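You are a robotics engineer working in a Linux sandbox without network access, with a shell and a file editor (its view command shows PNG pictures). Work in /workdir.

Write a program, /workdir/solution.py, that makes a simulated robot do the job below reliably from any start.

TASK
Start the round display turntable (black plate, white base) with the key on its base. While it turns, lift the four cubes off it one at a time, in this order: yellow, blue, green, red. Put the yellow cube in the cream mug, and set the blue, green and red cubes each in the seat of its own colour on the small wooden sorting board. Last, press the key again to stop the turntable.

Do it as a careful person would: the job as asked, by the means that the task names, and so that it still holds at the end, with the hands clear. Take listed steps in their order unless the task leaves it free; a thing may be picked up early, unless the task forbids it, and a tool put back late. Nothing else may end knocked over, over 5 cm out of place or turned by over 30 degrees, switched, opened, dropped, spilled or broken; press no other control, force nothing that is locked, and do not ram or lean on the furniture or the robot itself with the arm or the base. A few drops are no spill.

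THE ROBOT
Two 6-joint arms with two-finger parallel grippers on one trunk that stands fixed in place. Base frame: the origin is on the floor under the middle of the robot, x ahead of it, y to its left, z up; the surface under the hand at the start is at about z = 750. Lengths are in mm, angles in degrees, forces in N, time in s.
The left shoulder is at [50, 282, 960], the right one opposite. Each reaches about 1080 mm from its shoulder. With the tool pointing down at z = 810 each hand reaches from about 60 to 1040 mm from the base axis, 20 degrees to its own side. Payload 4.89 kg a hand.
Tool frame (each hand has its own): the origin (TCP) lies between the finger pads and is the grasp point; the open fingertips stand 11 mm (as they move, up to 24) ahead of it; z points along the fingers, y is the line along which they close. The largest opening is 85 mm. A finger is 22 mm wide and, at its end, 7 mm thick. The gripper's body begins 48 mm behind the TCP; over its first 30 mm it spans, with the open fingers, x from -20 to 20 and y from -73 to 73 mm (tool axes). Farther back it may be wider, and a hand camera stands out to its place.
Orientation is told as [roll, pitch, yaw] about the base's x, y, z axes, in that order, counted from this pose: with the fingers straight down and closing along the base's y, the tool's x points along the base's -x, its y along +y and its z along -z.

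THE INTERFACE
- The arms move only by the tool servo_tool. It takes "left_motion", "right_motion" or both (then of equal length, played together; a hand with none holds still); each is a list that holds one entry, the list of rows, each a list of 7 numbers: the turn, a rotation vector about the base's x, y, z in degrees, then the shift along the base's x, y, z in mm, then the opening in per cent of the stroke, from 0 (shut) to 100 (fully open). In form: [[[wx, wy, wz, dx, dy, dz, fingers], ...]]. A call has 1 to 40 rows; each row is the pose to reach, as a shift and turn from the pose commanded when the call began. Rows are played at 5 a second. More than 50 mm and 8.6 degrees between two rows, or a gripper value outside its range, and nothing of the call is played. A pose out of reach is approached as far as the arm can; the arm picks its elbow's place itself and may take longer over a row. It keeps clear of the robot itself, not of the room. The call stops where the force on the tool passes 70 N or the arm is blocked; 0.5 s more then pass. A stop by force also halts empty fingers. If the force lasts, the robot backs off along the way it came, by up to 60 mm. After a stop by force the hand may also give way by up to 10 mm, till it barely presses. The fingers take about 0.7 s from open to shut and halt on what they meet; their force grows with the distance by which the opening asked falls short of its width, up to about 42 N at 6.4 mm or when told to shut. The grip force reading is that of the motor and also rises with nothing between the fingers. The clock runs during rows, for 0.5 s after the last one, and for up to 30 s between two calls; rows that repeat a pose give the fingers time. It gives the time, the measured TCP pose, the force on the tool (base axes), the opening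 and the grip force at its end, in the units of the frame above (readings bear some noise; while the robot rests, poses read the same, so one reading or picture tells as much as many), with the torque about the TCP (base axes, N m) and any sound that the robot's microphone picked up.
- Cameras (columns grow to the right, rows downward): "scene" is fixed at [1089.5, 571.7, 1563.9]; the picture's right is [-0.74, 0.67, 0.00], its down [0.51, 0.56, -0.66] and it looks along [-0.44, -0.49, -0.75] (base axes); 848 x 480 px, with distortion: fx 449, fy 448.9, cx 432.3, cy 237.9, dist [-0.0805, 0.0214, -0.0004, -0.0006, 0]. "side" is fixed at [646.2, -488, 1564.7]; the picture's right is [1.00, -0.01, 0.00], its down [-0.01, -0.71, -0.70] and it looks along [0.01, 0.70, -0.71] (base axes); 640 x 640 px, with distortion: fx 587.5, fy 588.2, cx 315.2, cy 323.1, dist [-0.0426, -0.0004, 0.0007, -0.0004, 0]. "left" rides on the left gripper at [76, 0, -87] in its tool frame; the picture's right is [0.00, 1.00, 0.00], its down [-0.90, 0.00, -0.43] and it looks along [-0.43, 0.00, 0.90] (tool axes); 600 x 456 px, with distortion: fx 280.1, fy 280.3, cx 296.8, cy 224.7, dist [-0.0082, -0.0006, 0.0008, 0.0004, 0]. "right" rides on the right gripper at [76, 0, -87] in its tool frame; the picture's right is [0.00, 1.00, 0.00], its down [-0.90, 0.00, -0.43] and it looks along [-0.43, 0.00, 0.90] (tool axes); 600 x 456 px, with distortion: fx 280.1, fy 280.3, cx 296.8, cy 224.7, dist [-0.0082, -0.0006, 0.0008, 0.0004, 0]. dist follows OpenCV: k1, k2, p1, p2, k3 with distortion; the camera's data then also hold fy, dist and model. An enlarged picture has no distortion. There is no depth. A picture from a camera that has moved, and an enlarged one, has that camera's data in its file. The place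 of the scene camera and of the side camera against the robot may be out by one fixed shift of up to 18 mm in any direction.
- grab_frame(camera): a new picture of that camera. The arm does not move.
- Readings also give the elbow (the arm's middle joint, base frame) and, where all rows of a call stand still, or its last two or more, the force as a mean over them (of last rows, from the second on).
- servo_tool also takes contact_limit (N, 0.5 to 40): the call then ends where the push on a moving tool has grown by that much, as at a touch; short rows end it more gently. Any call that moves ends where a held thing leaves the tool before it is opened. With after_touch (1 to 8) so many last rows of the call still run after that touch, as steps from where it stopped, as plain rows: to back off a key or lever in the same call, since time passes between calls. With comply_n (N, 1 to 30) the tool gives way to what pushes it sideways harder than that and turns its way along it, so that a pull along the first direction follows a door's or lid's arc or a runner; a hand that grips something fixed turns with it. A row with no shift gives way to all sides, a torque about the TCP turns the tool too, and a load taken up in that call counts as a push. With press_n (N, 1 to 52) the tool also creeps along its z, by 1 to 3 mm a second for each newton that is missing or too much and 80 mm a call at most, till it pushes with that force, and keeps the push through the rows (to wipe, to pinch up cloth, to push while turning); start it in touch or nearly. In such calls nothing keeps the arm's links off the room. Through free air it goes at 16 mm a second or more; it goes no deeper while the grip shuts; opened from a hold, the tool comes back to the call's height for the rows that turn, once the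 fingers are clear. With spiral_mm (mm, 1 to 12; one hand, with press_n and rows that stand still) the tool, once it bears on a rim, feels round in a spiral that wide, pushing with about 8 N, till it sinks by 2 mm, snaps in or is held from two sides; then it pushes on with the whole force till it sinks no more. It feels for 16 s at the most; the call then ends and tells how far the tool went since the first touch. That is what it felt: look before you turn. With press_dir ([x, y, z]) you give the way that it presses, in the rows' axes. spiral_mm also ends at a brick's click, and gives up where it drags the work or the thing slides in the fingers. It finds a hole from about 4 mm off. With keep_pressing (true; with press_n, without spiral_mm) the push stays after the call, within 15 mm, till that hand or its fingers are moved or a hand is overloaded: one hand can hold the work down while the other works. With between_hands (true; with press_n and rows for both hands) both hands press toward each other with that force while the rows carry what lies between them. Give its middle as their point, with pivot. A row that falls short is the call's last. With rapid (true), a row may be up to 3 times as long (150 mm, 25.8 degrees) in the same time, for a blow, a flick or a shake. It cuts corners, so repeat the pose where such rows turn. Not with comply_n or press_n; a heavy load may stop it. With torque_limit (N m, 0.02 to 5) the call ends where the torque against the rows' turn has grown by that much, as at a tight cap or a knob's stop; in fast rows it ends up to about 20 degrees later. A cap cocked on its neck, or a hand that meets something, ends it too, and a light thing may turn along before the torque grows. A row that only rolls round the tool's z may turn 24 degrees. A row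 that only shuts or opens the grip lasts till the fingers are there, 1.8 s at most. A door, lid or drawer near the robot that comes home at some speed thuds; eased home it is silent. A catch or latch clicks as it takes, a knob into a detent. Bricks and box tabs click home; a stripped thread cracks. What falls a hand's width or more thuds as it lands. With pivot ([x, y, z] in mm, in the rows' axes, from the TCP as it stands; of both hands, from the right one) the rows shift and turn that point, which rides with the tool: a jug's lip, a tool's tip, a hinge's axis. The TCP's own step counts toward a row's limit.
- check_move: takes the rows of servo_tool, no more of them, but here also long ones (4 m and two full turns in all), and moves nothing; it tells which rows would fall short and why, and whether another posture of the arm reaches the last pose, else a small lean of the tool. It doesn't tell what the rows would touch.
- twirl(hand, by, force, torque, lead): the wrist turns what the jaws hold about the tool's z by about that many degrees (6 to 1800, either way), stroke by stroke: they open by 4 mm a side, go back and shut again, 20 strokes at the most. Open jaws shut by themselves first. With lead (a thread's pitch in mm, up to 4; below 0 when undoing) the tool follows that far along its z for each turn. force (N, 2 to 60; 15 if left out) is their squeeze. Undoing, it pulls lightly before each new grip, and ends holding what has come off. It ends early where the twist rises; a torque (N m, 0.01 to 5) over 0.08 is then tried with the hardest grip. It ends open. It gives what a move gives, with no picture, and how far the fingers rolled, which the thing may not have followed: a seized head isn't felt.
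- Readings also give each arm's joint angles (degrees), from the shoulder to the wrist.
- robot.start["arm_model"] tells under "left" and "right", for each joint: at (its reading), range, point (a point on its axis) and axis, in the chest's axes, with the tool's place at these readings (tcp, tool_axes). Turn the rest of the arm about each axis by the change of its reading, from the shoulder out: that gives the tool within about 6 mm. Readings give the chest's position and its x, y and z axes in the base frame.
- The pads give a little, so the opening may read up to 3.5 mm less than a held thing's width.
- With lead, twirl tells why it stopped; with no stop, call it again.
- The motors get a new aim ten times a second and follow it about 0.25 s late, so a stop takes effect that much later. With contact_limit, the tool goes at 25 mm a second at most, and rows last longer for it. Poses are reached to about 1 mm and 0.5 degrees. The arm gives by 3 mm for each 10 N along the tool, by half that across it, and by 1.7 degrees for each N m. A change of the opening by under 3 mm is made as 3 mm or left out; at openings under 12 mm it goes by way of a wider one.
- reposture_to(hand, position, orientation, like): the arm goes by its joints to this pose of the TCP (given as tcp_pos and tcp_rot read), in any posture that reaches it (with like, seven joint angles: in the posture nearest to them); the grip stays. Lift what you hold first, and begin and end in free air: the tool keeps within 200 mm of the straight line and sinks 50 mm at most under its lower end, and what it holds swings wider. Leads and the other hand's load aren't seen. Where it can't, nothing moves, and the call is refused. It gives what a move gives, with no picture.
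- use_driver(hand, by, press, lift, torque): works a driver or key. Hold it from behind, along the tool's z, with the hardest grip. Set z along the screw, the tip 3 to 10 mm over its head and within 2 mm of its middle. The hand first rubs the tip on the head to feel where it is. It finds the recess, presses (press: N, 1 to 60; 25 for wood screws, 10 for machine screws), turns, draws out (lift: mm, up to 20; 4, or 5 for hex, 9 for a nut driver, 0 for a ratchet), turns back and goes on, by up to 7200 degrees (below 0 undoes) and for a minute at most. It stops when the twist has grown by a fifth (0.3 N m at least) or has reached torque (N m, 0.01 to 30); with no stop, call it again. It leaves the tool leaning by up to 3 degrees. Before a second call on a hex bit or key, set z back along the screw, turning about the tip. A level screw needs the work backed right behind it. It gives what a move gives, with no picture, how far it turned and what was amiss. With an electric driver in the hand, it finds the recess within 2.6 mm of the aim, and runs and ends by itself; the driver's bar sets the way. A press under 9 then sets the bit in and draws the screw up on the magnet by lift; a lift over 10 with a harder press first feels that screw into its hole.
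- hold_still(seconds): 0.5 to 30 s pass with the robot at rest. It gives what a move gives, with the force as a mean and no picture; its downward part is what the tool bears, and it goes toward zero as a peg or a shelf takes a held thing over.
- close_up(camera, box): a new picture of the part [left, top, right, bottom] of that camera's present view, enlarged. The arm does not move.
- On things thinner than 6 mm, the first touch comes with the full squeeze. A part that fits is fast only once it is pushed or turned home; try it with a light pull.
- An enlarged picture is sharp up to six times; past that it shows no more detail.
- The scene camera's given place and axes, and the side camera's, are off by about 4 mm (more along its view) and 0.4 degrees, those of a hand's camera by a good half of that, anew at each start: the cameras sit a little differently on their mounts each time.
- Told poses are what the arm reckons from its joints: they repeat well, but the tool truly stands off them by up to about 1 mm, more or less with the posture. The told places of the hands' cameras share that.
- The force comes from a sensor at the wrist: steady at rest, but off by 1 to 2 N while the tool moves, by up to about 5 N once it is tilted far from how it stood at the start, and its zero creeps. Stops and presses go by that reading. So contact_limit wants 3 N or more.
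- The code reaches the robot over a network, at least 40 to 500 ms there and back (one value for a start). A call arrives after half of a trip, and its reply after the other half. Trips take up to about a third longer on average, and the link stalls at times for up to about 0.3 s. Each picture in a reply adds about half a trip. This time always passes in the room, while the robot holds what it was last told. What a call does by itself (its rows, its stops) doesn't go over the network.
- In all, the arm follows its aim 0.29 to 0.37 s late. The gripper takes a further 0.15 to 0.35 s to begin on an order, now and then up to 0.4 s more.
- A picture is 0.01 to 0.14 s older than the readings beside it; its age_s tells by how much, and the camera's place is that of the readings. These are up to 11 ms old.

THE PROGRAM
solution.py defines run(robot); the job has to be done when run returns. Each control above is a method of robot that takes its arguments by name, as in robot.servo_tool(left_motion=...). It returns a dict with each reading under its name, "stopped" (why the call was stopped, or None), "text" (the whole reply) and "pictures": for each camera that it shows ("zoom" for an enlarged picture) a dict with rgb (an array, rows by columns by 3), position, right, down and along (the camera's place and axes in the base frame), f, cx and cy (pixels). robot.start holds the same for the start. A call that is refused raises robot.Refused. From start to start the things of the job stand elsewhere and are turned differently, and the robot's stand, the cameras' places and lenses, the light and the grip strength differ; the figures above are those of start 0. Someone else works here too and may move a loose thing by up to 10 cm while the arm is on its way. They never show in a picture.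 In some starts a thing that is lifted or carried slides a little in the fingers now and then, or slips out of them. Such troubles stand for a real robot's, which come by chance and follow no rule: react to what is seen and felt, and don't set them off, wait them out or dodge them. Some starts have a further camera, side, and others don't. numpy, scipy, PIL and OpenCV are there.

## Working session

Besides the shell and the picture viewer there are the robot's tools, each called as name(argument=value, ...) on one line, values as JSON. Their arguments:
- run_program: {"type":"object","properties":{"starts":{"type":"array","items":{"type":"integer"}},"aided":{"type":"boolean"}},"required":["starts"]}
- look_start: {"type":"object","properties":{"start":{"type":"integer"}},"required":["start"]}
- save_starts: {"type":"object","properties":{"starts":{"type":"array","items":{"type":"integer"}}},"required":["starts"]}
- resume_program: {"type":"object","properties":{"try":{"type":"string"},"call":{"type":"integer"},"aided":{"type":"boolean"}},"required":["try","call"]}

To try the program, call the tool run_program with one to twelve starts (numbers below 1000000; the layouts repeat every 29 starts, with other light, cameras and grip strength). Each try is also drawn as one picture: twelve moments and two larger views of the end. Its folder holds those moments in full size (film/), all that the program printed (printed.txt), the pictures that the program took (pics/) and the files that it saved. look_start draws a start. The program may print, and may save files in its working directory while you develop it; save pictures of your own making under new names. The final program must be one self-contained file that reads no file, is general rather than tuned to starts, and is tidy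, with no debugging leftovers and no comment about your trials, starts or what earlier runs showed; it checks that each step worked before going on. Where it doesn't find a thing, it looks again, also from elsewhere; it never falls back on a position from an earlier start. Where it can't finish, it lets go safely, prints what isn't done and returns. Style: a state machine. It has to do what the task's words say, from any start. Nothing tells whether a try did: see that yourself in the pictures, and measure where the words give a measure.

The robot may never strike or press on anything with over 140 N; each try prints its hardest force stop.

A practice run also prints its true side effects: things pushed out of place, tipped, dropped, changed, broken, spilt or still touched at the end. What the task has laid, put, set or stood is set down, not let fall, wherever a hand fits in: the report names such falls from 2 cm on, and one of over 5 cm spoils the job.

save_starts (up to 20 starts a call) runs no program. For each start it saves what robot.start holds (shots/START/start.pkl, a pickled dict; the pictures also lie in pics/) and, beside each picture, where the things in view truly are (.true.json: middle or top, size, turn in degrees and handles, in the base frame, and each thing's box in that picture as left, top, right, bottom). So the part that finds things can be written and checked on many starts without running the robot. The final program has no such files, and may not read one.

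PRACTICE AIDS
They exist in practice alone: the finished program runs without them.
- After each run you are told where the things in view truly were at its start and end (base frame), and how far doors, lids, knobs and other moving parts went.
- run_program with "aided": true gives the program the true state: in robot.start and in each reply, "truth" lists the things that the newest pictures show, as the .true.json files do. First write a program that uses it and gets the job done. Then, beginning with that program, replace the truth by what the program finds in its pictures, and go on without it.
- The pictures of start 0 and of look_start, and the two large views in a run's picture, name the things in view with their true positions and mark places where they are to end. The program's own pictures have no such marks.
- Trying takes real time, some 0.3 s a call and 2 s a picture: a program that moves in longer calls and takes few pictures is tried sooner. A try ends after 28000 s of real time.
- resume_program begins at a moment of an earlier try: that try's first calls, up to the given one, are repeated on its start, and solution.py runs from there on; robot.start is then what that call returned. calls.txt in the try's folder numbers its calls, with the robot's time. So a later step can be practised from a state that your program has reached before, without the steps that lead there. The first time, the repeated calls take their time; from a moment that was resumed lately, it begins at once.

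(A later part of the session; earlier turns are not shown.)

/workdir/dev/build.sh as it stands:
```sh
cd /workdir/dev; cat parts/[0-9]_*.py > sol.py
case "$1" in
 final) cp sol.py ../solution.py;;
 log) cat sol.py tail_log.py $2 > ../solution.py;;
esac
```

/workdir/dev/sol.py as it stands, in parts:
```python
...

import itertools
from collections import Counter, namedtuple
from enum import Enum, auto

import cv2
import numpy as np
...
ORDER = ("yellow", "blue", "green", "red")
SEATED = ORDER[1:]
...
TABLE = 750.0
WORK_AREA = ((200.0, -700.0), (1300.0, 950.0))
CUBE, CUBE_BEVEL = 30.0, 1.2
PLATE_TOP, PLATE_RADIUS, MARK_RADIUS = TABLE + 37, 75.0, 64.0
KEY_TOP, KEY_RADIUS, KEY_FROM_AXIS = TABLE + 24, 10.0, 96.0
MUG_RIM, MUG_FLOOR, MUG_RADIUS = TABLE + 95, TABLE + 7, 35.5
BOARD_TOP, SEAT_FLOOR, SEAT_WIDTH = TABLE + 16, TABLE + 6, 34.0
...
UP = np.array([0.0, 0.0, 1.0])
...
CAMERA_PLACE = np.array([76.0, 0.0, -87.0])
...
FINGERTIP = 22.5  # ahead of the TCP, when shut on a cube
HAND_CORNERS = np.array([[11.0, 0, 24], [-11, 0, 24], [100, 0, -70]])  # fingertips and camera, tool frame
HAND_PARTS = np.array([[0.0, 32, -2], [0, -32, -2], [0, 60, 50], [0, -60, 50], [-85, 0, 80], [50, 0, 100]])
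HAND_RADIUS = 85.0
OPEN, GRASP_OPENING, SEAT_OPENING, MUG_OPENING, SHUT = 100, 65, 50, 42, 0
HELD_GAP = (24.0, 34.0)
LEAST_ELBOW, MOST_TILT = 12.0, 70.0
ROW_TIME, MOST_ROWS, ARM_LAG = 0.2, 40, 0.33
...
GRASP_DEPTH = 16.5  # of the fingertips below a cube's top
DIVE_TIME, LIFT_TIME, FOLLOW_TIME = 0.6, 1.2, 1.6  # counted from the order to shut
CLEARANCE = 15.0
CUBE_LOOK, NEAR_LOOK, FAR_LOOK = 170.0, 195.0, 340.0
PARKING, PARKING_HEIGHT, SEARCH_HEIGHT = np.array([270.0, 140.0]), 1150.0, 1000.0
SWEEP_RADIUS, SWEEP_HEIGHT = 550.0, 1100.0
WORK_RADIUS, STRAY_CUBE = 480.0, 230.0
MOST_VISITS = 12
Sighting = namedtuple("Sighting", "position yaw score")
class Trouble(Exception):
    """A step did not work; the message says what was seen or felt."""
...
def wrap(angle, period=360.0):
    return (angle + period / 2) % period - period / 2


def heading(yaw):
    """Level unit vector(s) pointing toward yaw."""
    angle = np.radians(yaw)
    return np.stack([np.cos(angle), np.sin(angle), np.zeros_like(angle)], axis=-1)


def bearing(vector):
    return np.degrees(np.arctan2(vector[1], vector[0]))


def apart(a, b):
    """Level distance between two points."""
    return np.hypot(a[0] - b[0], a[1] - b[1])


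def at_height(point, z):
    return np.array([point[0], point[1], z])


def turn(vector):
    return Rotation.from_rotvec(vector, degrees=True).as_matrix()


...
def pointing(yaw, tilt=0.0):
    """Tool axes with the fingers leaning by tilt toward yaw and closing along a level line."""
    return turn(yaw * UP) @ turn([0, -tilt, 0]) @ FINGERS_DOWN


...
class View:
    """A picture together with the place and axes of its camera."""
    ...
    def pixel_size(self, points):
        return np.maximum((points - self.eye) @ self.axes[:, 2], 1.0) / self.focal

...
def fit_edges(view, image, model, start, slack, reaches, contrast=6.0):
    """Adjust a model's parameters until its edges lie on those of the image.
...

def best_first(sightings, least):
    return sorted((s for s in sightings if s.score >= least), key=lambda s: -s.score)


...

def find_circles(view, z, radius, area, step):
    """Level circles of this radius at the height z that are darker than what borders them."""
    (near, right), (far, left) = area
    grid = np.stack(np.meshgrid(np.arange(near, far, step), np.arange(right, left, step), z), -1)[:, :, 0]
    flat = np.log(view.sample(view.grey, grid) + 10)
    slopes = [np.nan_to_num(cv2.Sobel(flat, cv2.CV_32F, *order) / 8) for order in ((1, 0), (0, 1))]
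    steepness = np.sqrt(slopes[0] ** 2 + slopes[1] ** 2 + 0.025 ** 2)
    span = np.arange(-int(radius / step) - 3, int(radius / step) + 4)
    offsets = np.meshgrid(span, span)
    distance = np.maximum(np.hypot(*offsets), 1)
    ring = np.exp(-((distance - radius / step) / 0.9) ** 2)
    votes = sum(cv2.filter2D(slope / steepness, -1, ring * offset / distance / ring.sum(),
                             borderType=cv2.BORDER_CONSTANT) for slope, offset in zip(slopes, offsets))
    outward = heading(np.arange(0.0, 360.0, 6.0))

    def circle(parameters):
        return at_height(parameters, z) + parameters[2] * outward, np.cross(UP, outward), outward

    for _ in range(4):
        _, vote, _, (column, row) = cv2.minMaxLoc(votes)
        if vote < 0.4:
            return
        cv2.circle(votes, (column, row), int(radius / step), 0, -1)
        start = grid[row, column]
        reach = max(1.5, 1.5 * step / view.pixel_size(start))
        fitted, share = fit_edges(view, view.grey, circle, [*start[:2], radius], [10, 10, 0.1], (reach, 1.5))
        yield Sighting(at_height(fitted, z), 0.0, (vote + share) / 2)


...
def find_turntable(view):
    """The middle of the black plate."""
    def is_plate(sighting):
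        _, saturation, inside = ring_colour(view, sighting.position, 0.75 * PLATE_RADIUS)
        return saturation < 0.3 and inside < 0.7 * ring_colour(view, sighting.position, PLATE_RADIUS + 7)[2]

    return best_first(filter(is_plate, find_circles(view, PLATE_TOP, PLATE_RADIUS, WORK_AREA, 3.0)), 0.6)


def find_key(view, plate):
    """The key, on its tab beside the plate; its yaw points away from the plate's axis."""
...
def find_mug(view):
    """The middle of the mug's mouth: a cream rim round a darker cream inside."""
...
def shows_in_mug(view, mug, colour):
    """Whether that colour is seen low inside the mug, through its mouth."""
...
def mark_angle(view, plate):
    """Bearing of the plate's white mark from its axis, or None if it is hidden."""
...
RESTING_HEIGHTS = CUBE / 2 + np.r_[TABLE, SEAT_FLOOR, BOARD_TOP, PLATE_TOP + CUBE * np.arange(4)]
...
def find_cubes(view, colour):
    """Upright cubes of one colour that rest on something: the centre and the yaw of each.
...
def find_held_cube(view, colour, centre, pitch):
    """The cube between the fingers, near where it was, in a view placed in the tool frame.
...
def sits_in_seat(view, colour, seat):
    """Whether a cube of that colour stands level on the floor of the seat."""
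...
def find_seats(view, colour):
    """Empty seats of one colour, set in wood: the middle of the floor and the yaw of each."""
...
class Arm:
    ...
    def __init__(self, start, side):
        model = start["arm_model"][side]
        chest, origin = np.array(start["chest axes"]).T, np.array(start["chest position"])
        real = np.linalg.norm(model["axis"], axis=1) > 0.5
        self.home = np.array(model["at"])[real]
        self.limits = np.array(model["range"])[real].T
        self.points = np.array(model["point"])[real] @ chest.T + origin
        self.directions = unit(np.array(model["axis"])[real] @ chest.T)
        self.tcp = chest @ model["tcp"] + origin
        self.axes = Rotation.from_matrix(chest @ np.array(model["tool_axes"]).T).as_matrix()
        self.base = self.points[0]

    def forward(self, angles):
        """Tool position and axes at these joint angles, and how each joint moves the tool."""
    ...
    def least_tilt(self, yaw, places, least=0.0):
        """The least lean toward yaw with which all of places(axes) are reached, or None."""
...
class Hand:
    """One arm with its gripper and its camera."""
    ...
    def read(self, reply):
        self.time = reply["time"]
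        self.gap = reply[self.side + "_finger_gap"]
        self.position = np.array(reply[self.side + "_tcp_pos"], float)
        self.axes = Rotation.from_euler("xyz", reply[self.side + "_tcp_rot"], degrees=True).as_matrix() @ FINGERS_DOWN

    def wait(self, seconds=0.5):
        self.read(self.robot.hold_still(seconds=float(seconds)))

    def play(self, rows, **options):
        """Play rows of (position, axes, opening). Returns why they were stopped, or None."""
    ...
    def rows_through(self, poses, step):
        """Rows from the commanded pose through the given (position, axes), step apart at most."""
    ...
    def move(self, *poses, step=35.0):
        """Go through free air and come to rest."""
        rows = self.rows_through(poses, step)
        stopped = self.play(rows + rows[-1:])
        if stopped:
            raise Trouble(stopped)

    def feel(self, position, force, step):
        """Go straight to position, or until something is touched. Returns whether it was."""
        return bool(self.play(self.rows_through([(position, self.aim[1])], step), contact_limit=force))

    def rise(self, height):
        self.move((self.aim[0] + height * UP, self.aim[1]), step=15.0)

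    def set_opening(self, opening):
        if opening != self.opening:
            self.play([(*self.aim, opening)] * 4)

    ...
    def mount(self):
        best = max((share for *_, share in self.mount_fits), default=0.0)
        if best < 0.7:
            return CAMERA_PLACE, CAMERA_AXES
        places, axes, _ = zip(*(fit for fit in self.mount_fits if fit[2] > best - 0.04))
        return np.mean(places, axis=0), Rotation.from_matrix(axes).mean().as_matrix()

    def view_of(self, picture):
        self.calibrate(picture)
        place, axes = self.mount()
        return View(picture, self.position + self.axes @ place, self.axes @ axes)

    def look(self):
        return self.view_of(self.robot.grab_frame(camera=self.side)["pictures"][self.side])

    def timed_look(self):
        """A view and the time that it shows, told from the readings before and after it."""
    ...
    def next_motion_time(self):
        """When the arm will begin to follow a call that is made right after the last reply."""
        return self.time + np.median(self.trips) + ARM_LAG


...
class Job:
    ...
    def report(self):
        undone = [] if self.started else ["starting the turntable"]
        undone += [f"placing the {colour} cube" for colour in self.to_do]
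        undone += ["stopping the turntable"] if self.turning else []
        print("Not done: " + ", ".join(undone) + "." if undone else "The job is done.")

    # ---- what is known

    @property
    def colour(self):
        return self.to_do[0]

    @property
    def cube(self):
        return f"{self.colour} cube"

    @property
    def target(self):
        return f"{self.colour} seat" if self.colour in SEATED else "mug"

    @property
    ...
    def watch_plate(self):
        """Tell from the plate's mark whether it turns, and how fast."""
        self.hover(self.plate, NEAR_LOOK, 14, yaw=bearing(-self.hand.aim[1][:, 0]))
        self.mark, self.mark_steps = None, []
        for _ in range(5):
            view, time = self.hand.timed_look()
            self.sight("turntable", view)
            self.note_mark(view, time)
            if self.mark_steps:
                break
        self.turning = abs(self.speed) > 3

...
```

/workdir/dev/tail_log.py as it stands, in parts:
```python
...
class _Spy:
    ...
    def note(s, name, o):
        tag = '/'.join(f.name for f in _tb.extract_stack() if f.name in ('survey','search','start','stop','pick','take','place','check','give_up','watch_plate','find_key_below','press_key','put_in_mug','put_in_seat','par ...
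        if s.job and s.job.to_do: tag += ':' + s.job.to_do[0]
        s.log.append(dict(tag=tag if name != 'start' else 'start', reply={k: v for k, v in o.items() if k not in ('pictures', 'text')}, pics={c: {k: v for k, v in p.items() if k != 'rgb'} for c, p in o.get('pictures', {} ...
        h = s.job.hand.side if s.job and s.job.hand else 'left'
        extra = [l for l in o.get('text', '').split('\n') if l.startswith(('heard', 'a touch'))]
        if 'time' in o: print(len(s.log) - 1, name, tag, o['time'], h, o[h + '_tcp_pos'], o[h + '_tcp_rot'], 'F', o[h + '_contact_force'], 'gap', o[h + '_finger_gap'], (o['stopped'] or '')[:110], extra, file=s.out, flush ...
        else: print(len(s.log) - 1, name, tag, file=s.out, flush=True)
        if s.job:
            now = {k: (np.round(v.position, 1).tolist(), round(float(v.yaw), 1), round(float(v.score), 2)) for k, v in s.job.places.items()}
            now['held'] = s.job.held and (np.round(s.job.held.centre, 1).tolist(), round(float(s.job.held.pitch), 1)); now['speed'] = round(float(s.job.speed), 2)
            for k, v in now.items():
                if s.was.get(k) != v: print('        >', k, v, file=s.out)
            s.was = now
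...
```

```bash
cd /workdir/dev; cp -r parts parts_v1; python - <<'EOF'
import re
def sub(f,a,b,n=1):
    s=open(f).read(); assert s.count(a)>=1,(f,a); assert n!=1 or s.count(a)==1,(f,a,s.count(a)); open(f,'w').write(s.replace(a,b))
H,V,R,J=['parts/'+x for x in('1_head.py','2_vision.py','3_robot.py','4_job.py')]
sub(H,"import itertools\nfrom collections import Counter, namedtuple\nfrom enum import Enum, auto\n","from collections import Counter, namedtuple\nfrom enum import Enum, auto\nfrom functools import partial\n")
# vision
sub(V,'''def find_circles(view, z, radius, area, step):''','''def fit_circle(view, centre, radius, reach):
    """The level circle near centre that is darker than what borders it; reach is in pixels."""
    outward = heading(np.arange(0.0, 360.0, 6.0))

    def circle(p):
        return at_height(p, centre[2]) + p[2] * outward, np.cross(UP, outward), outward

    fitted, share = fit_edges(view, view.grey, circle, [*centre[:2], radius], [10, 10, 0.1], (reach, 1.5))
    return Sighting(at_height(fitted, centre[2]), 0.0, share)


def find_circles(view, z, radius, area, step):''')
sub(V,'''    outward = heading(np.arange(0.0, 360.0, 6.0))

    def circle(parameters):
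        return at_height(parameters, z) + parameters[2] * outward, np.cross(UP, outward), outward

    for _ in range(4):''','''    for _ in range(4):''')
sub(V,'''        reach = max(1.5, 1.5 * step / view.pixel_size(start))
        fitted, share = fit_edges(view, view.grey, circle, [*start[:2], radius], [10, 10, 0.1], (reach, 1.5))
        yield Sighting(at_height(fitted, z), 0.0, (vote + share) / 2)
''','''        circle = fit_circle(view, start, radius, max(1.5, 1.5 * step / view.pixel_size(start)))
        yield circle._replace(score=(vote + circle.score) / 2)
''')
sub(V,"return saturation < 0.3 and inside < 0.7 * ring_colour","return saturation < 0.4 and inside < 0.56 * ring_colour")
sub(V,"PLATE_RADIUS, WORK_AREA, 3.0)), 0.6)","PLATE_RADIUS, WORK_AREA, 3.0)), 0.5)")
# robot
sub(R,'''    def feel(self, position, force, step):
        """Go straight to position, or until something is touched. Returns whether it was."""
        return bool(self.play(self.rows_through([(position, self.aim[1])], step), contact_limit=force))
''','''    def feel(self, position, force, creep=0.0):
        """Go straight to position, the last creep mm slowly, or until a touch. Returns whether one came."""
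        start, axes = self.aim
        length = max(np.linalg.norm(position - start), 0.1)
        to_go = np.r_[np.arange(length, creep, -5.0), np.arange(min(creep, length), 0, -2.2), 0][1:]
        rows = [(position + (start - position) * rest / length, axes, self.opening) for rest in to_go]
        return bool(self.play(rows, contact_limit=force))
''')
EOF
cat > parts/4_job.py <<'EOF'
# ---------------------------------------------------------------------------- the job

class State(Enum):
    SURVEY = auto()
    START = auto()
    PICK = auto()
    PLACE = auto()
    CHECK = auto()
    STOP = auto()
    SEARCH = auto()
    GIVE_UP = auto()
    DONE = auto()


class Lost(Trouble):
    """A thing is not where it was last seen."""

    def __init__(self, name):
        super().__init__(f"the {name} is not seen where it was expected")
        self.name = name


Held = namedtuple("Held", "centre pitch")  # a cube in the tool frame
Grasp = namedtuple("Grasp", "centre yaw tilt angle")  # angle: the plate's turn since the cube was seen
Obstacle = namedtuple("Obstacle", "centre radius top")
Search = namedtuple("Search", "name leads outlooks resume")


def distance_to_way(point, start, end):
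    way = at_height(end - start, 0)
    share = np.clip((point - start) @ way / max(way @ way, 1e-6), 0, 1)
    return apart(point, start + share * way)


def grasp_position(centre, axes):
    """Where the TCP stands to hold a cube by its upper half."""
    depth = GRASP_DEPTH - 8 * np.hypot(*axes[:2, 2])
    return centre + (CUBE / 2 - depth) * UP - FINGERTIP * axes[:, 2]


class Job:
    """The state machine. Each state does one step, checks it and names the next state."""

    def __init__(self, robot):
        self.robot = robot
        pictures = robot.start["pictures"]
        self.hands = [Hand(robot, side) for side in ("left", "right")]
        self.hand = None  # the one that works; the other is parked
        self.fixed_cameras = [name for name in ("scene", "side") if name in pictures]
        self.first_views = [View(pictures[name]) for name in self.fixed_cameras]
        self.first_views += [hand.view_of(pictures[hand.side]) for hand in self.hands if hand.side in pictures]
        self.places = {}  # the last sighting of each thing
        self.to_do = list(ORDER)
        self.held = None
        self.started = False
        self.turning = False  # None while it is not known
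        self.mark = None  # time and bearing of the plate's mark
        self.mark_steps = []  # (seconds, degrees) between sightings of the mark
        self.sought = None
        self.attempt = 0  # earlier visits to the present state for the present cube

    def run(self):
        steps = {State.SURVEY: self.survey, State.START: self.start, State.PICK: self.pick,
                 State.PLACE: self.place, State.CHECK: self.check, State.STOP: self.stop,
                 State.SEARCH: self.search, State.GIVE_UP: self.give_up}
        visits = Counter()
        state = State.SURVEY
        while state is not State.DONE:
            self.attempt = visits[state, len(self.to_do)]
            visits[state, len(self.to_do)] += 1
            if self.attempt >= MOST_VISITS:
                print(f"{state.name} does not succeed.")
                state = State.GIVE_UP
            try:
                state = steps[state]()
            except (Trouble, self.robot.Refused) as trouble:
                print(f"{state.name}: {trouble}")
                state = self.recover(state, trouble)
        self.report()

    def recover(self, state, trouble):
        """The state to go on with after a step has failed."""
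        if self.held and self.hand.gap < HELD_GAP[0]:
            print(f"The {self.cube} has slipped out of the fingers.")
            self.note_let_go()
            return State.CHECK
        if isinstance(trouble, Lost):
            return self.seek(trouble.name, state)
        return state

    def report(self):
        undone = [] if self.started else ["starting the turntable"]
        undone += [f"placing the {colour} cube" for colour in self.to_do]
        undone += [] if self.turning is False else ["stopping the turntable"]
        print("Not done: " + ", ".join(undone) + "." if undone else "The job is done.")

    # ---- what is known

    @property
    def colour(self):
        return self.to_do[0]

    @property
    def cube(self):
        return f"{self.colour} cube"

    @property
    def target(self):
        return f"{self.colour} seat" if self.colour in SEATED else "mug"

    @property
    def plate(self):
        return self.places["turntable"].position

    @property
    def speed(self):
        """The plate's speed in degrees a second; long intervals count most."""
        seconds, degrees = np.array(self.mark_steps or [(1.0, 0.0)]).T
        return seconds @ degrees / (seconds @ seconds)

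    def on_plate(self, centre):
        return centre[2] > PLATE_TOP + CUBE / 2 - 1 and apart(centre, self.plate) < PLATE_RADIUS

    def detect(self, name, view):
        """Sightings of the named thing in a view, best first, as far as they lie in the work place."""
        if name == "turntable":
            return find_turntable(view)
        if name.endswith("cube"):
            way = self.plate, self.places[self.target].position
            found = find_cubes(view, name.split()[0])
            return [seen for seen in found if distance_to_way(seen.position, *way) < STRAY_CUBE]
        found = find_mug(view) if name == "mug" else find_seats(view, name.split()[0])
        return [seen for seen in found if apart(seen.position, self.plate) < WORK_RADIUS]

    def sight(self, name, view):
        """Note where a view shows the named thing. Returns how far off it was expected."""
        found = self.detect(name, view)
        if not found:
            raise Lost(name)
        before, self.places[name] = self.places[name], found[0]
        return apart(before.position, found[0].position)

    def note_let_go(self):
        """The cube has left the hand and is taken to lie below it."""
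        self.held = None
        self.places[self.cube] = Sighting(at_height(self.hand.position, RESTING_HEIGHTS[0]), 0.0, 0.0)

    def obstacles(self):
        stacked = len(self.to_do) - bool(self.held)
        shapes = {"turntable": [(PLATE_RADIUS + 5, PLATE_TOP), (0.71 * CUBE, PLATE_TOP + CUBE * stacked)],
                  "key": [(25, KEY_TOP)], "mug": [(MUG_RADIUS + 10, MUG_RIM)]}
        for colour in SEATED:
            filled = [] if colour in self.to_do else [(0.6 * CUBE, SEAT_FLOOR + CUBE)]
            shapes[f"{colour} seat"] = [(SEAT_WIDTH, BOARD_TOP), *filled]
        return [Obstacle(self.places[name].position, *shape)
                for name in shapes if name in self.places for shape in shapes[name]]

    # ---- getting about

    def clear_height(self, start, end, axes):
        """The height at which the TCP takes the hand and its load over all between two points."""
        tops = [obstacle.top for obstacle in self.obstacles()
                if distance_to_way(obstacle.centre, start, end) < obstacle.radius + HAND_RADIUS]
        lowest = (HAND_CORNERS @ axes[2]).min()
        if self.held:
            lowest = min(lowest, self.held.centre @ axes[2] - 0.7 * CUBE)
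        return max([SEAT_FLOOR + CUBE, *tops]) + CLEARANCE - lowest

    def travel(self, position, axes):
        """Go up as far as is needed, across, and down to the pose."""
        start, frame = self.hand.aim
        clear = max(self.clear_height(start, position, tool) for tool in (frame, axes))
        corners = [(at_height(start, clear), frame)] if start[2] < clear else []
        corners += [(at_height(position, clear), axes)] if position[2] < clear else []
        self.hand.move(*corners, (position, axes))

    def park(self, hand):
        start, frame = hand.aim
        rest = at_height(hand.arm.base[:2] + PARKING * [1, hand.arm.side], PARKING_HEIGHT)
        hand.move((at_height(start, max(start[2], SAFE_HEIGHT)), frame), (rest, pointing(0)))

    def use(self, hand):
        """Make this the working hand and get the other out of its way."""
        if hand is not self.hand:
            self.park(next(other for other in self.hands if other is not hand))
            self.hand = hand

    def choose_hand(self, *points):
        """Work with the hand that has to lean least to stand over the points. Returns that lean."""
        def lean(arm):
            tilts = [arm.least_tilt(arm.azimuth(point), lambda _: [point + 40 * UP, point + 130 * UP])
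                     for point in points]
            return MOST_TILT if None in tilts else max(tilts)

        def effort(hand):
            return leans[hand] + 0.02 * apart(points[0], hand.arm.base) + 8 * (hand is not self.hand)

        leans = {hand: lean(hand.arm) for hand in ([self.hand] if self.held else self.hands)}
        self.use(min(leans, key=effort))
        return leans[self.hand]

    def hover(self, point, distance, aim, yaw=None, tilt=0.0):
        """Bring the camera to where it sees point from that distance, aim degrees off the fingers.

        Repeated attempts look from somewhat different places.
        """
        distance += 25 * (self.attempt % 3)
        tilt += 5 * (self.attempt % 2)

        def position(axes):
            ray = axes @ [-np.sin(np.radians(aim)), 0, np.cos(np.radians(aim))]
            tcp = point - distance * ray - axes @ CAMERA_PLACE
            short = max(self.clear_height(tcp, tcp, axes) - tcp[2], 0)
            return tcp + ray * short / min(ray[2], -0.5)

        arm = self.hand.arm
        for yaw in (arm.azimuth(point) if yaw is None else yaw, arm.azimuth(point)):
            lean = arm.least_tilt(yaw, lambda axes: [position(axes)], tilt)
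            if lean is not None:
                return self.travel(position(pointing(yaw, lean)), pointing(yaw, lean))
        raise Trouble("the place to look from is out of reach")

    # ---- finding things

    def survey(self):
        """Find the turntable, the mug and the seats in the first pictures."""
        for name in ("turntable", "mug", *(f"{colour} seat" for colour in SEATED)):
            if name not in self.places:
                found = best_first([seen for view in self.first_views for seen in self.detect(name, view)])
                if not found:
                    raise Lost(name)
                self.places[name] = found[0]
        return State.START

    def fixed_view(self, camera):
        if self.hand and not self.held:
            self.park(self.hand)
        return View(self.robot.grab_frame(camera=camera)["pictures"][camera])

    def sweep_view(self, hand, inward, tilt):
        self.use(hand)
        yaw = -hand.arm.side * inward
        self.travel(at_height(hand.arm.base + SWEEP_RADIUS * heading(yaw), SWEEP_HEIGHT), pointing(yaw, tilt))
        return hand.look()

    def seek(self, name, resume):
        """Plan the search for a thing: its last place first, then whatever other viewpoints suggest."""
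        hands = [self.hand] if self.held else sorted(self.hands, key=lambda hand: hand is not self.hand)
        outlooks = [partial(self.fixed_view, camera) for camera in self.fixed_cameras]
        outlooks += [partial(self.sweep_view, hand, inward, tilt)
                     for hand in hands for inward in (25, 55, -5) for tilt in (0, 30)]
        self.sought = Search(name, [self.places[name]] if name in self.places else [], outlooks, resume)
        return State.SEARCH

    def search(self):
        """Look down on each lead from well above until the lost thing shows."""
        name, leads, outlooks, resume = self.sought
        while leads or outlooks:
            if not leads:
                leads += self.detect(name, outlooks.pop(0)())[:1]
                continue
            lead = leads.pop(0).position
            self.choose_hand(lead)
            self.hover(lead, FAR_LOOK, 10)
            if not self.held:
                self.hand.set_opening(OPEN)
            found = self.detect(name, self.hand.look())
            if found:
                self.places[name] = found[0]
                return resume
        print(f"The {name} is nowhere to be seen.")
        return State.GIVE_UP

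    # ---- the turntable

    def note_mark(self, view, time):
        """Follow the plate's mark. Returns how far it lies off a steady turn, 0 if that is not told."""
        angle = mark_angle(view, self.plate)
        if angle is None:
            return 0.0
        before, self.mark = self.mark, (time, angle)
        if before is None:
            return 0.0
        seconds = time - before[0]
        surprise = wrap(angle - before[1] - self.speed * seconds)
        if not self.mark_steps or abs(surprise) < 15 + seconds:
            self.mark_steps.append((seconds, self.speed * seconds + surprise))
        return surprise

    def watch_plate(self):
        """Tell from the plate's mark whether it turns, and how fast."""
        self.hover(self.plate, NEAR_LOOK, 14, self.hand.yaw)
        self.mark, self.mark_steps = None, []
        for _ in range(5):
            view, time = self.hand.timed_look()
            self.sight("turntable", view)
            self.note_mark(view, time)
            if self.mark_steps:
                break
        self.turning = abs(self.speed) > 3

    def find_key_below(self):
        """Stand over the key, the fingers closing toward the plate's axis, and see it from there."""
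        self.choose_hand(self.plate)
        key = self.places.get("key")
        for attempt in range(5):
            if key:
                azimuth = self.hand.arm.azimuth(key.position)
                axes = pointing(azimuth + wrap(key.yaw + 90 - azimuth, 180))
                height = max(self.clear_height(key.position, key.position, axes), KEY_TOP + 110)
                self.travel(at_height(key.position, height + 15 * (self.attempt % 3)), axes)
            else:
                self.hover(self.plate, NEAR_LOOK + 20 * attempt, 14, tilt=6 * attempt)
            self.hand.set_opening(OPEN)
            view = self.hand.look()
            self.sight("turntable", view)
            expected, key = key, next(iter(find_key(view, self.plate)), None)
            if key:
                self.places["key"] = key
                if expected and apart(expected.position, key.position) < 10:
                    return key
        raise Trouble("the key is not seen")

    def press_key(self):
        key, hand = self.find_key_below(), self.hand
        height, axes = hand.aim[0][2], hand.aim[1]
        ready = key.position + heading(key.yaw) + (FINGERTIP + 11) * UP
        hand.set_opening(SHUT)
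        hand.move((at_height(ready, height), axes))
        blocked = hand.feel(ready, 8)
        if not blocked:
            self.turning = None
            depths = [*np.arange(1.5, 21.1, 1.5), 13, 1]
            hand.play([(ready - depth * UP, axes, SHUT) for depth in depths], contact_limit=6, after_touch=2)
        hand.move((at_height(ready, height), axes), step=25.0)
        hand.set_opening(OPEN)
        if blocked:
            raise Trouble("something was in the way above the key")

    def switch(self, on):
        """Press the key unless the plate already does as wanted, then see what it does."""
        if self.turning is None:
            self.watch_plate()
        if self.turning != on:
            self.press_key()
            self.watch_plate()
        if self.turning != on:
            raise Trouble("the plate does not turn" if on else "the plate still turns")

    def start(self):
        self.switch(on=True)
        self.started = True
        return State.PICK

    def stop(self):
        self.switch(on=False)
        self.park(self.hand)
        return State.DONE

    # ---- picking

    def carried(self, cube, angle):
        """A cube's centre and yaw after the plate has turned on by angle."""
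        if not self.on_plate(cube.position):
            return cube.position, cube.yaw
        return self.plate + turn(angle * UP) @ (cube.position - self.plate), cube.yaw + angle

    def haunt(self, cube):
        """The point that a cube keeps near: the plate's axis if it rides on the plate."""
        return at_height(self.plate, cube.position[2]) if self.on_plate(cube.position) else cube.position

    def plan_grasp(self, cube, tilt):
        """The roomiest grasp that the arm reaches; on the plate that includes when to shut."""
        arm, obstacles = self.hand.arm, self.obstacles()
        riding = self.on_plate(cube.position)
        if riding and apart(cube.position, self.plate) < CUBE:
            obstacles = [obstacle for obstacle in obstacles if apart(obstacle.centre, self.plate) > 1]
        sweep = 0.4 * self.speed if riding else 0.0

        def cost(grasp):
            parts = grasp.centre + HAND_PARTS @ turn(grasp.yaw * UP).T
            crowding = sum(max(obstacle.radius + 15 - apart(part, obstacle.centre), 0)
                           for part in parts for obstacle in obstacles if part[2] < obstacle.top + 1)
            return (crowding + 0.1 * abs(wrap(grasp.yaw + sweep - arm.azimuth(grasp.centre)))
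                    + 0.03 * abs(wrap(grasp.yaw - self.hand.yaw)) + 0.02 * apart(grasp.centre, arm.base))

        options = []
        for angle in np.arange(0.0, 360.0, 5.0) if riding else [0.0]:
            centre, yaw = self.carried(cube, angle)
            offset = wrap(yaw - arm.azimuth(centre), 90)
            options += [Grasp(centre, arm.azimuth(centre) + twist, tilt, angle)
                        for twist in (offset, offset - np.copysign(90, offset))]
        for grasp in sorted(options, key=cost)[:4]:
            lean = arm.least_tilt(grasp.yaw, lambda axes: [grasp_position(grasp.centre, axes) + 60 * UP], tilt)
            if lean is not None:
                return grasp._replace(tilt=lean)
        raise Trouble(f"the {self.cube} is out of reach")

    def pick(self):
        """Hover over the next cube, see it afresh, and lift it if it is where it was expected."""
        stacked = at_height(self.plate, PLATE_TOP + CUBE * (len(self.to_do) - 0.5))
        cube = self.places.setdefault(self.cube, Sighting(stacked, 0.0, 0.0))
        tilt = self.choose_hand(cube.position, self.places[self.target].position)
        expected = self.haunt(cube)
        self.hover(expected, CUBE_LOOK, 20, self.plan_grasp(cube, tilt).yaw)
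        self.hand.set_opening(OPEN)
        view, time = self.hand.timed_look()
        if self.on_plate(cube.position):
            self.sight("turntable", view)
            if abs(self.note_mark(view, time)) > 45:
                self.turning = None
                return State.START
        self.sight(self.cube, view)
        cube = self.places[self.cube]
        if np.linalg.norm(self.haunt(cube) - expected) > 20:
            return State.PICK
        self.take(cube, time, self.plan_grasp(cube, tilt))
        return State.PLACE

    def await_turn(self, cube, seen_at, grasp):
        """Wait till the plate has nearly brought the cube round.

        Returns the delay to keep before shutting, and how far the plate will have turned by then.
        """
        least = DIVE_TIME + 2 * ROW_TIME
        if not self.on_plate(cube.position):
            return least, 0.0
        # A cube on the plate's axis shows the same pose after each quarter turn.
        period = (90 if apart(cube.position, self.plate) < 4 else 360) / abs(self.speed)
        while True:
            begin = self.hand.next_motion_time() - seen_at
            delay = (grasp.angle / self.speed - begin - least) % period + least
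            if delay < 5.5:
                return delay, self.speed * (begin + delay)
            self.hand.wait(min(delay - 5.0, 30.0))

    def take(self, cube, seen_at, grasp):
        """Come down on a cube, going along with the plate, shut the fingers and lift it."""
        hand = self.hand
        speed = self.speed if self.on_plate(cube.position) else 0.0

        def pose(seconds, angle):
            """The hand's pose so long after the order to shut, given the plate's angle at that order."""
            swept = speed * min(seconds, FOLLOW_TIME)
            axes = pointing(grasp.yaw + swept, grasp.tilt)
            height = np.interp(seconds, [-DIVE_TIME, 0, LIFT_TIME, LIFT_TIME + 0.6], [GRASP_DEPTH + 9, 0, 0, 30])
            return grasp_position(self.carried(cube, angle + swept)[0], axes) + height * UP, axes

        ready, axes = pose(-DIVE_TIME, grasp.angle)
        hand.opening = GRASP_OPENING
        self.travel(at_height(ready, self.clear_height(ready, ready, axes)), axes)
        if hand.feel(ready, 8):
            raise Trouble(f"something was in the way above the {self.cube}")
        delay, angle = self.await_turn(cube, seen_at, grasp)
        times = ROW_TIME * np.arange(1, round(delay / ROW_TIME) + 11) - delay
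        stopped = hand.play([(*pose(max(t, -DIVE_TIME), angle), SHUT if t > 0 else GRASP_OPENING) for t in times])
        position, axes = pose(0, angle)
        if not stopped and HELD_GAP[0] < hand.gap < HELD_GAP[1]:
            self.held = Held(axes.T @ (self.carried(cube, angle)[0] - position), grasp.tilt)
            return
        if not stopped and hand.gap > HELD_GAP[1]:
            hand.feel(at_height(hand.aim[0], position[2] - 2), 4, 15)
        hand.set_opening(GRASP_OPENING)
        hand.rise(40)
        raise Trouble(stopped or f"the fingers did not shut squarely on the {self.cube}")

    # ---- placing

    def check_grip(self):
        if self.hand.gap < HELD_GAP[0]:
            raise Trouble("the fingers are empty")

    def place(self):
        """Hover over the cube's target, see both afresh, and set the cube down there."""
        target = self.places[self.target]
        azimuth = self.hand.arm.azimuth(target.position)
        yaw = azimuth if self.target == "mug" else azimuth + wrap(target.yaw - azimuth, 90)
        self.hover(target.position, NEAR_LOOK, 13, yaw, self.held.pitch if self.colour in SEATED else 0.0)
        self.check_grip()
        view = self.hand.look()
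        self.note_held(view)
        if self.sight(self.target, view) > 25:
            return State.PLACE
        if self.target == "mug":
            self.put_in_mug(self.places["mug"].position)
        else:
            self.put_in_seat(self.places[self.target], yaw)
        return State.CHECK

    def note_held(self, view):
        """See how the cube sits between the fingers now."""
        for seen in find_held_cube(View(view.picture, *self.hand.mount()), self.colour, *self.held)[:1]:
            swung = abs(seen.yaw - self.held.pitch) > 6
            self.held = Held(seen.position, seen.yaw if swung else self.held.pitch)

    def bring_over(self, centre, yaw):
        """Bring the held cube's centre to a point, as level as the arm's reach allows."""
        tilt = self.hand.arm.least_tilt(yaw, lambda axes: [centre - axes @ self.held.centre], self.held.pitch)
        if tilt is None:
            raise Trouble(f"the {self.target} is out of reach")
        axes = pointing(yaw, tilt)
        position = centre - axes @ self.held.centre
        self.hand.move((position + 10 * UP, axes), (position, axes), step=20.0)
        self.check_grip()

    def lower_held(self, centre, creep):
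        """Take the held cube straight to a point. Returns its centre's height at a touch, or None."""
        touched = self.hand.feel(centre - self.hand.aim[1] @ self.held.centre, 4, creep)
        self.check_grip()
        return (self.hand.position + self.hand.axes @ self.held.centre)[2] if touched else None

    def release(self, opening, rise):
        self.note_let_go()
        self.hand.set_opening(opening)
        self.hand.rise(rise)

    def put_in_mug(self, mug):
        """Reach into the mug until the fingers' flanks meet its rim, ease off and let go."""
        yaw = self.hand.arm.azimuth(mug)
        # Leaning fingers need more room on the near side of the mouth.
        mouth = mug + heading(yaw) * np.clip(0.5 * self.held.pitch, 0, 9)
        self.bring_over(mouth + CUBE * UP, yaw)
        rim = fit_circle(self.hand.look(), mug, MUG_RADIUS, 6)
        print("rim", (rim.position - mug).round(1), round(rim.score, 2))
        height = self.lower_held(at_height(mouth, MUG_FLOOR + CUBE), 60)
        if height is None or height > MUG_RIM - CUBE / 2 + 3:
            raise Trouble("the cube has met the mug's rim" if height else "no mug was felt")
        self.hand.rise(6)
        self.release(MUG_OPENING, 65)

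    def put_in_seat(self, seat, yaw):
        """Lower the cube into its seat and let go once it stands on the floor."""
        seated = seat.position + CUBE / 2 * UP
        self.bring_over(seated + (CUBE + 5) * UP, yaw + wrap(seat.yaw - yaw, 90))
        height = self.lower_held(seated - 6 * UP, 22)
        if height is None or not -4 < height - seated[2] < 4.5:
            raise Trouble("the cube has not come down on the seat's floor")
        self.release(SEAT_OPENING, 35)

    def lies_in_target(self, farther):
        target = self.places[self.target]
        if self.colour in SEATED:
            self.hover(target.position, CUBE_LOOK + farther, 22, self.hand.yaw)
            return sits_in_seat(self.hand.look(), self.colour, target)
        self.hover(target.position, MUG_LOOK + 2 * farther, 3)
        view = self.hand.look()
        self.sight("mug", view)
        return shows_in_mug(view, self.places["mug"].position, self.colour)

    def check(self):
        """See that the cube lies in its target; if it does not, it is sought and taken again."""
        if self.lies_in_target(0) or self.lies_in_target(70):
            print(f"The {self.cube} is in the {self.target}.")
            self.to_do.pop(0)
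            return State.PICK if self.to_do else State.STOP
        print(f"The {self.cube} is not seen in the {self.target}.")
        return self.seek(self.cube, State.PICK)

    # ---- giving up

    def put_back(self):
        """Bring the held cube over the middle of the plate."""
        self.hover(self.plate, NEAR_LOOK, 13, tilt=self.held.pitch)
        self.sight("turntable", self.hand.look())
        axes = self.hand.aim[1]
        position = self.plate - axes @ self.held.centre
        self.travel(at_height(position, self.clear_height(position, position, axes)), axes)

    def set_down(self):
        """Lower the held cube onto whatever is below it and let go."""
        self.hand.feel(at_height(self.hand.aim[0], TABLE + FINGERTIP), 4, np.inf)
        self.release(GRASP_OPENING, 50)

    def give_up(self):
        """Leave things safe: nothing in the hand, the plate at rest and the hand clear."""
        steps = [self.put_back, self.set_down] if self.held else []
        steps += [] if self.turning is False else [partial(self.switch, on=False)]
        steps += [lambda: self.park(self.hand)] if self.hand else []
        for step in steps:
            try:
                step()
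            except (Trouble, self.robot.Refused) as trouble:
                print(f"GIVE_UP: {trouble}")
        return State.DONE


def run(robot):
    Job(robot).run()
EOF
python - <<'EOF'
def sub(f,a,b,n=1):
    s=open(f).read(); assert s.count(a)==1,(f,a,s.count(a)); open(f,'w').write(s.replace(a,b))
H,V,R,J=['parts/'+x for x in('1_head.py','2_vision.py','3_robot.py','4_job.py')]
sub(H,"CUBE_LOOK, NEAR_LOOK, FAR_LOOK = 170.0, 195.0, 340.0","CUBE_LOOK, NEAR_LOOK, MUG_LOOK, FAR_LOOK = 170.0, 195.0, 280.0, 340.0")
sub(H,"SEARCH_HEIGHT","SAFE_HEIGHT")
sub(V,"def best_first(sightings, least):","def best_first(sightings, least=0.0):")
sub(R,"        self.base = self.points[0]\n","        self.base = self.points[0]\n        self.side = np.sign(self.base[1])\n")
sub(R,"    def wait(self, seconds=0.5):","    @property\n    def yaw(self):\n        return bearing(self.aim[1][:, 1]) - 90\n\n    def wait(self, seconds=0.5):")
sub(J,"self.turning = abs(self.speed) > 3","self.turning = bool(abs(self.speed) > 3)")
EOF
sed -i "s/'park','leads','feel'/'park','sweep_view','fixed_view','feel'/" tail_log.py; sh build.sh log; python -m pyflakes sol.py 2>&1 | head; python -c "import sol"
```

```text
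python3.13: No module named pyflakes
```

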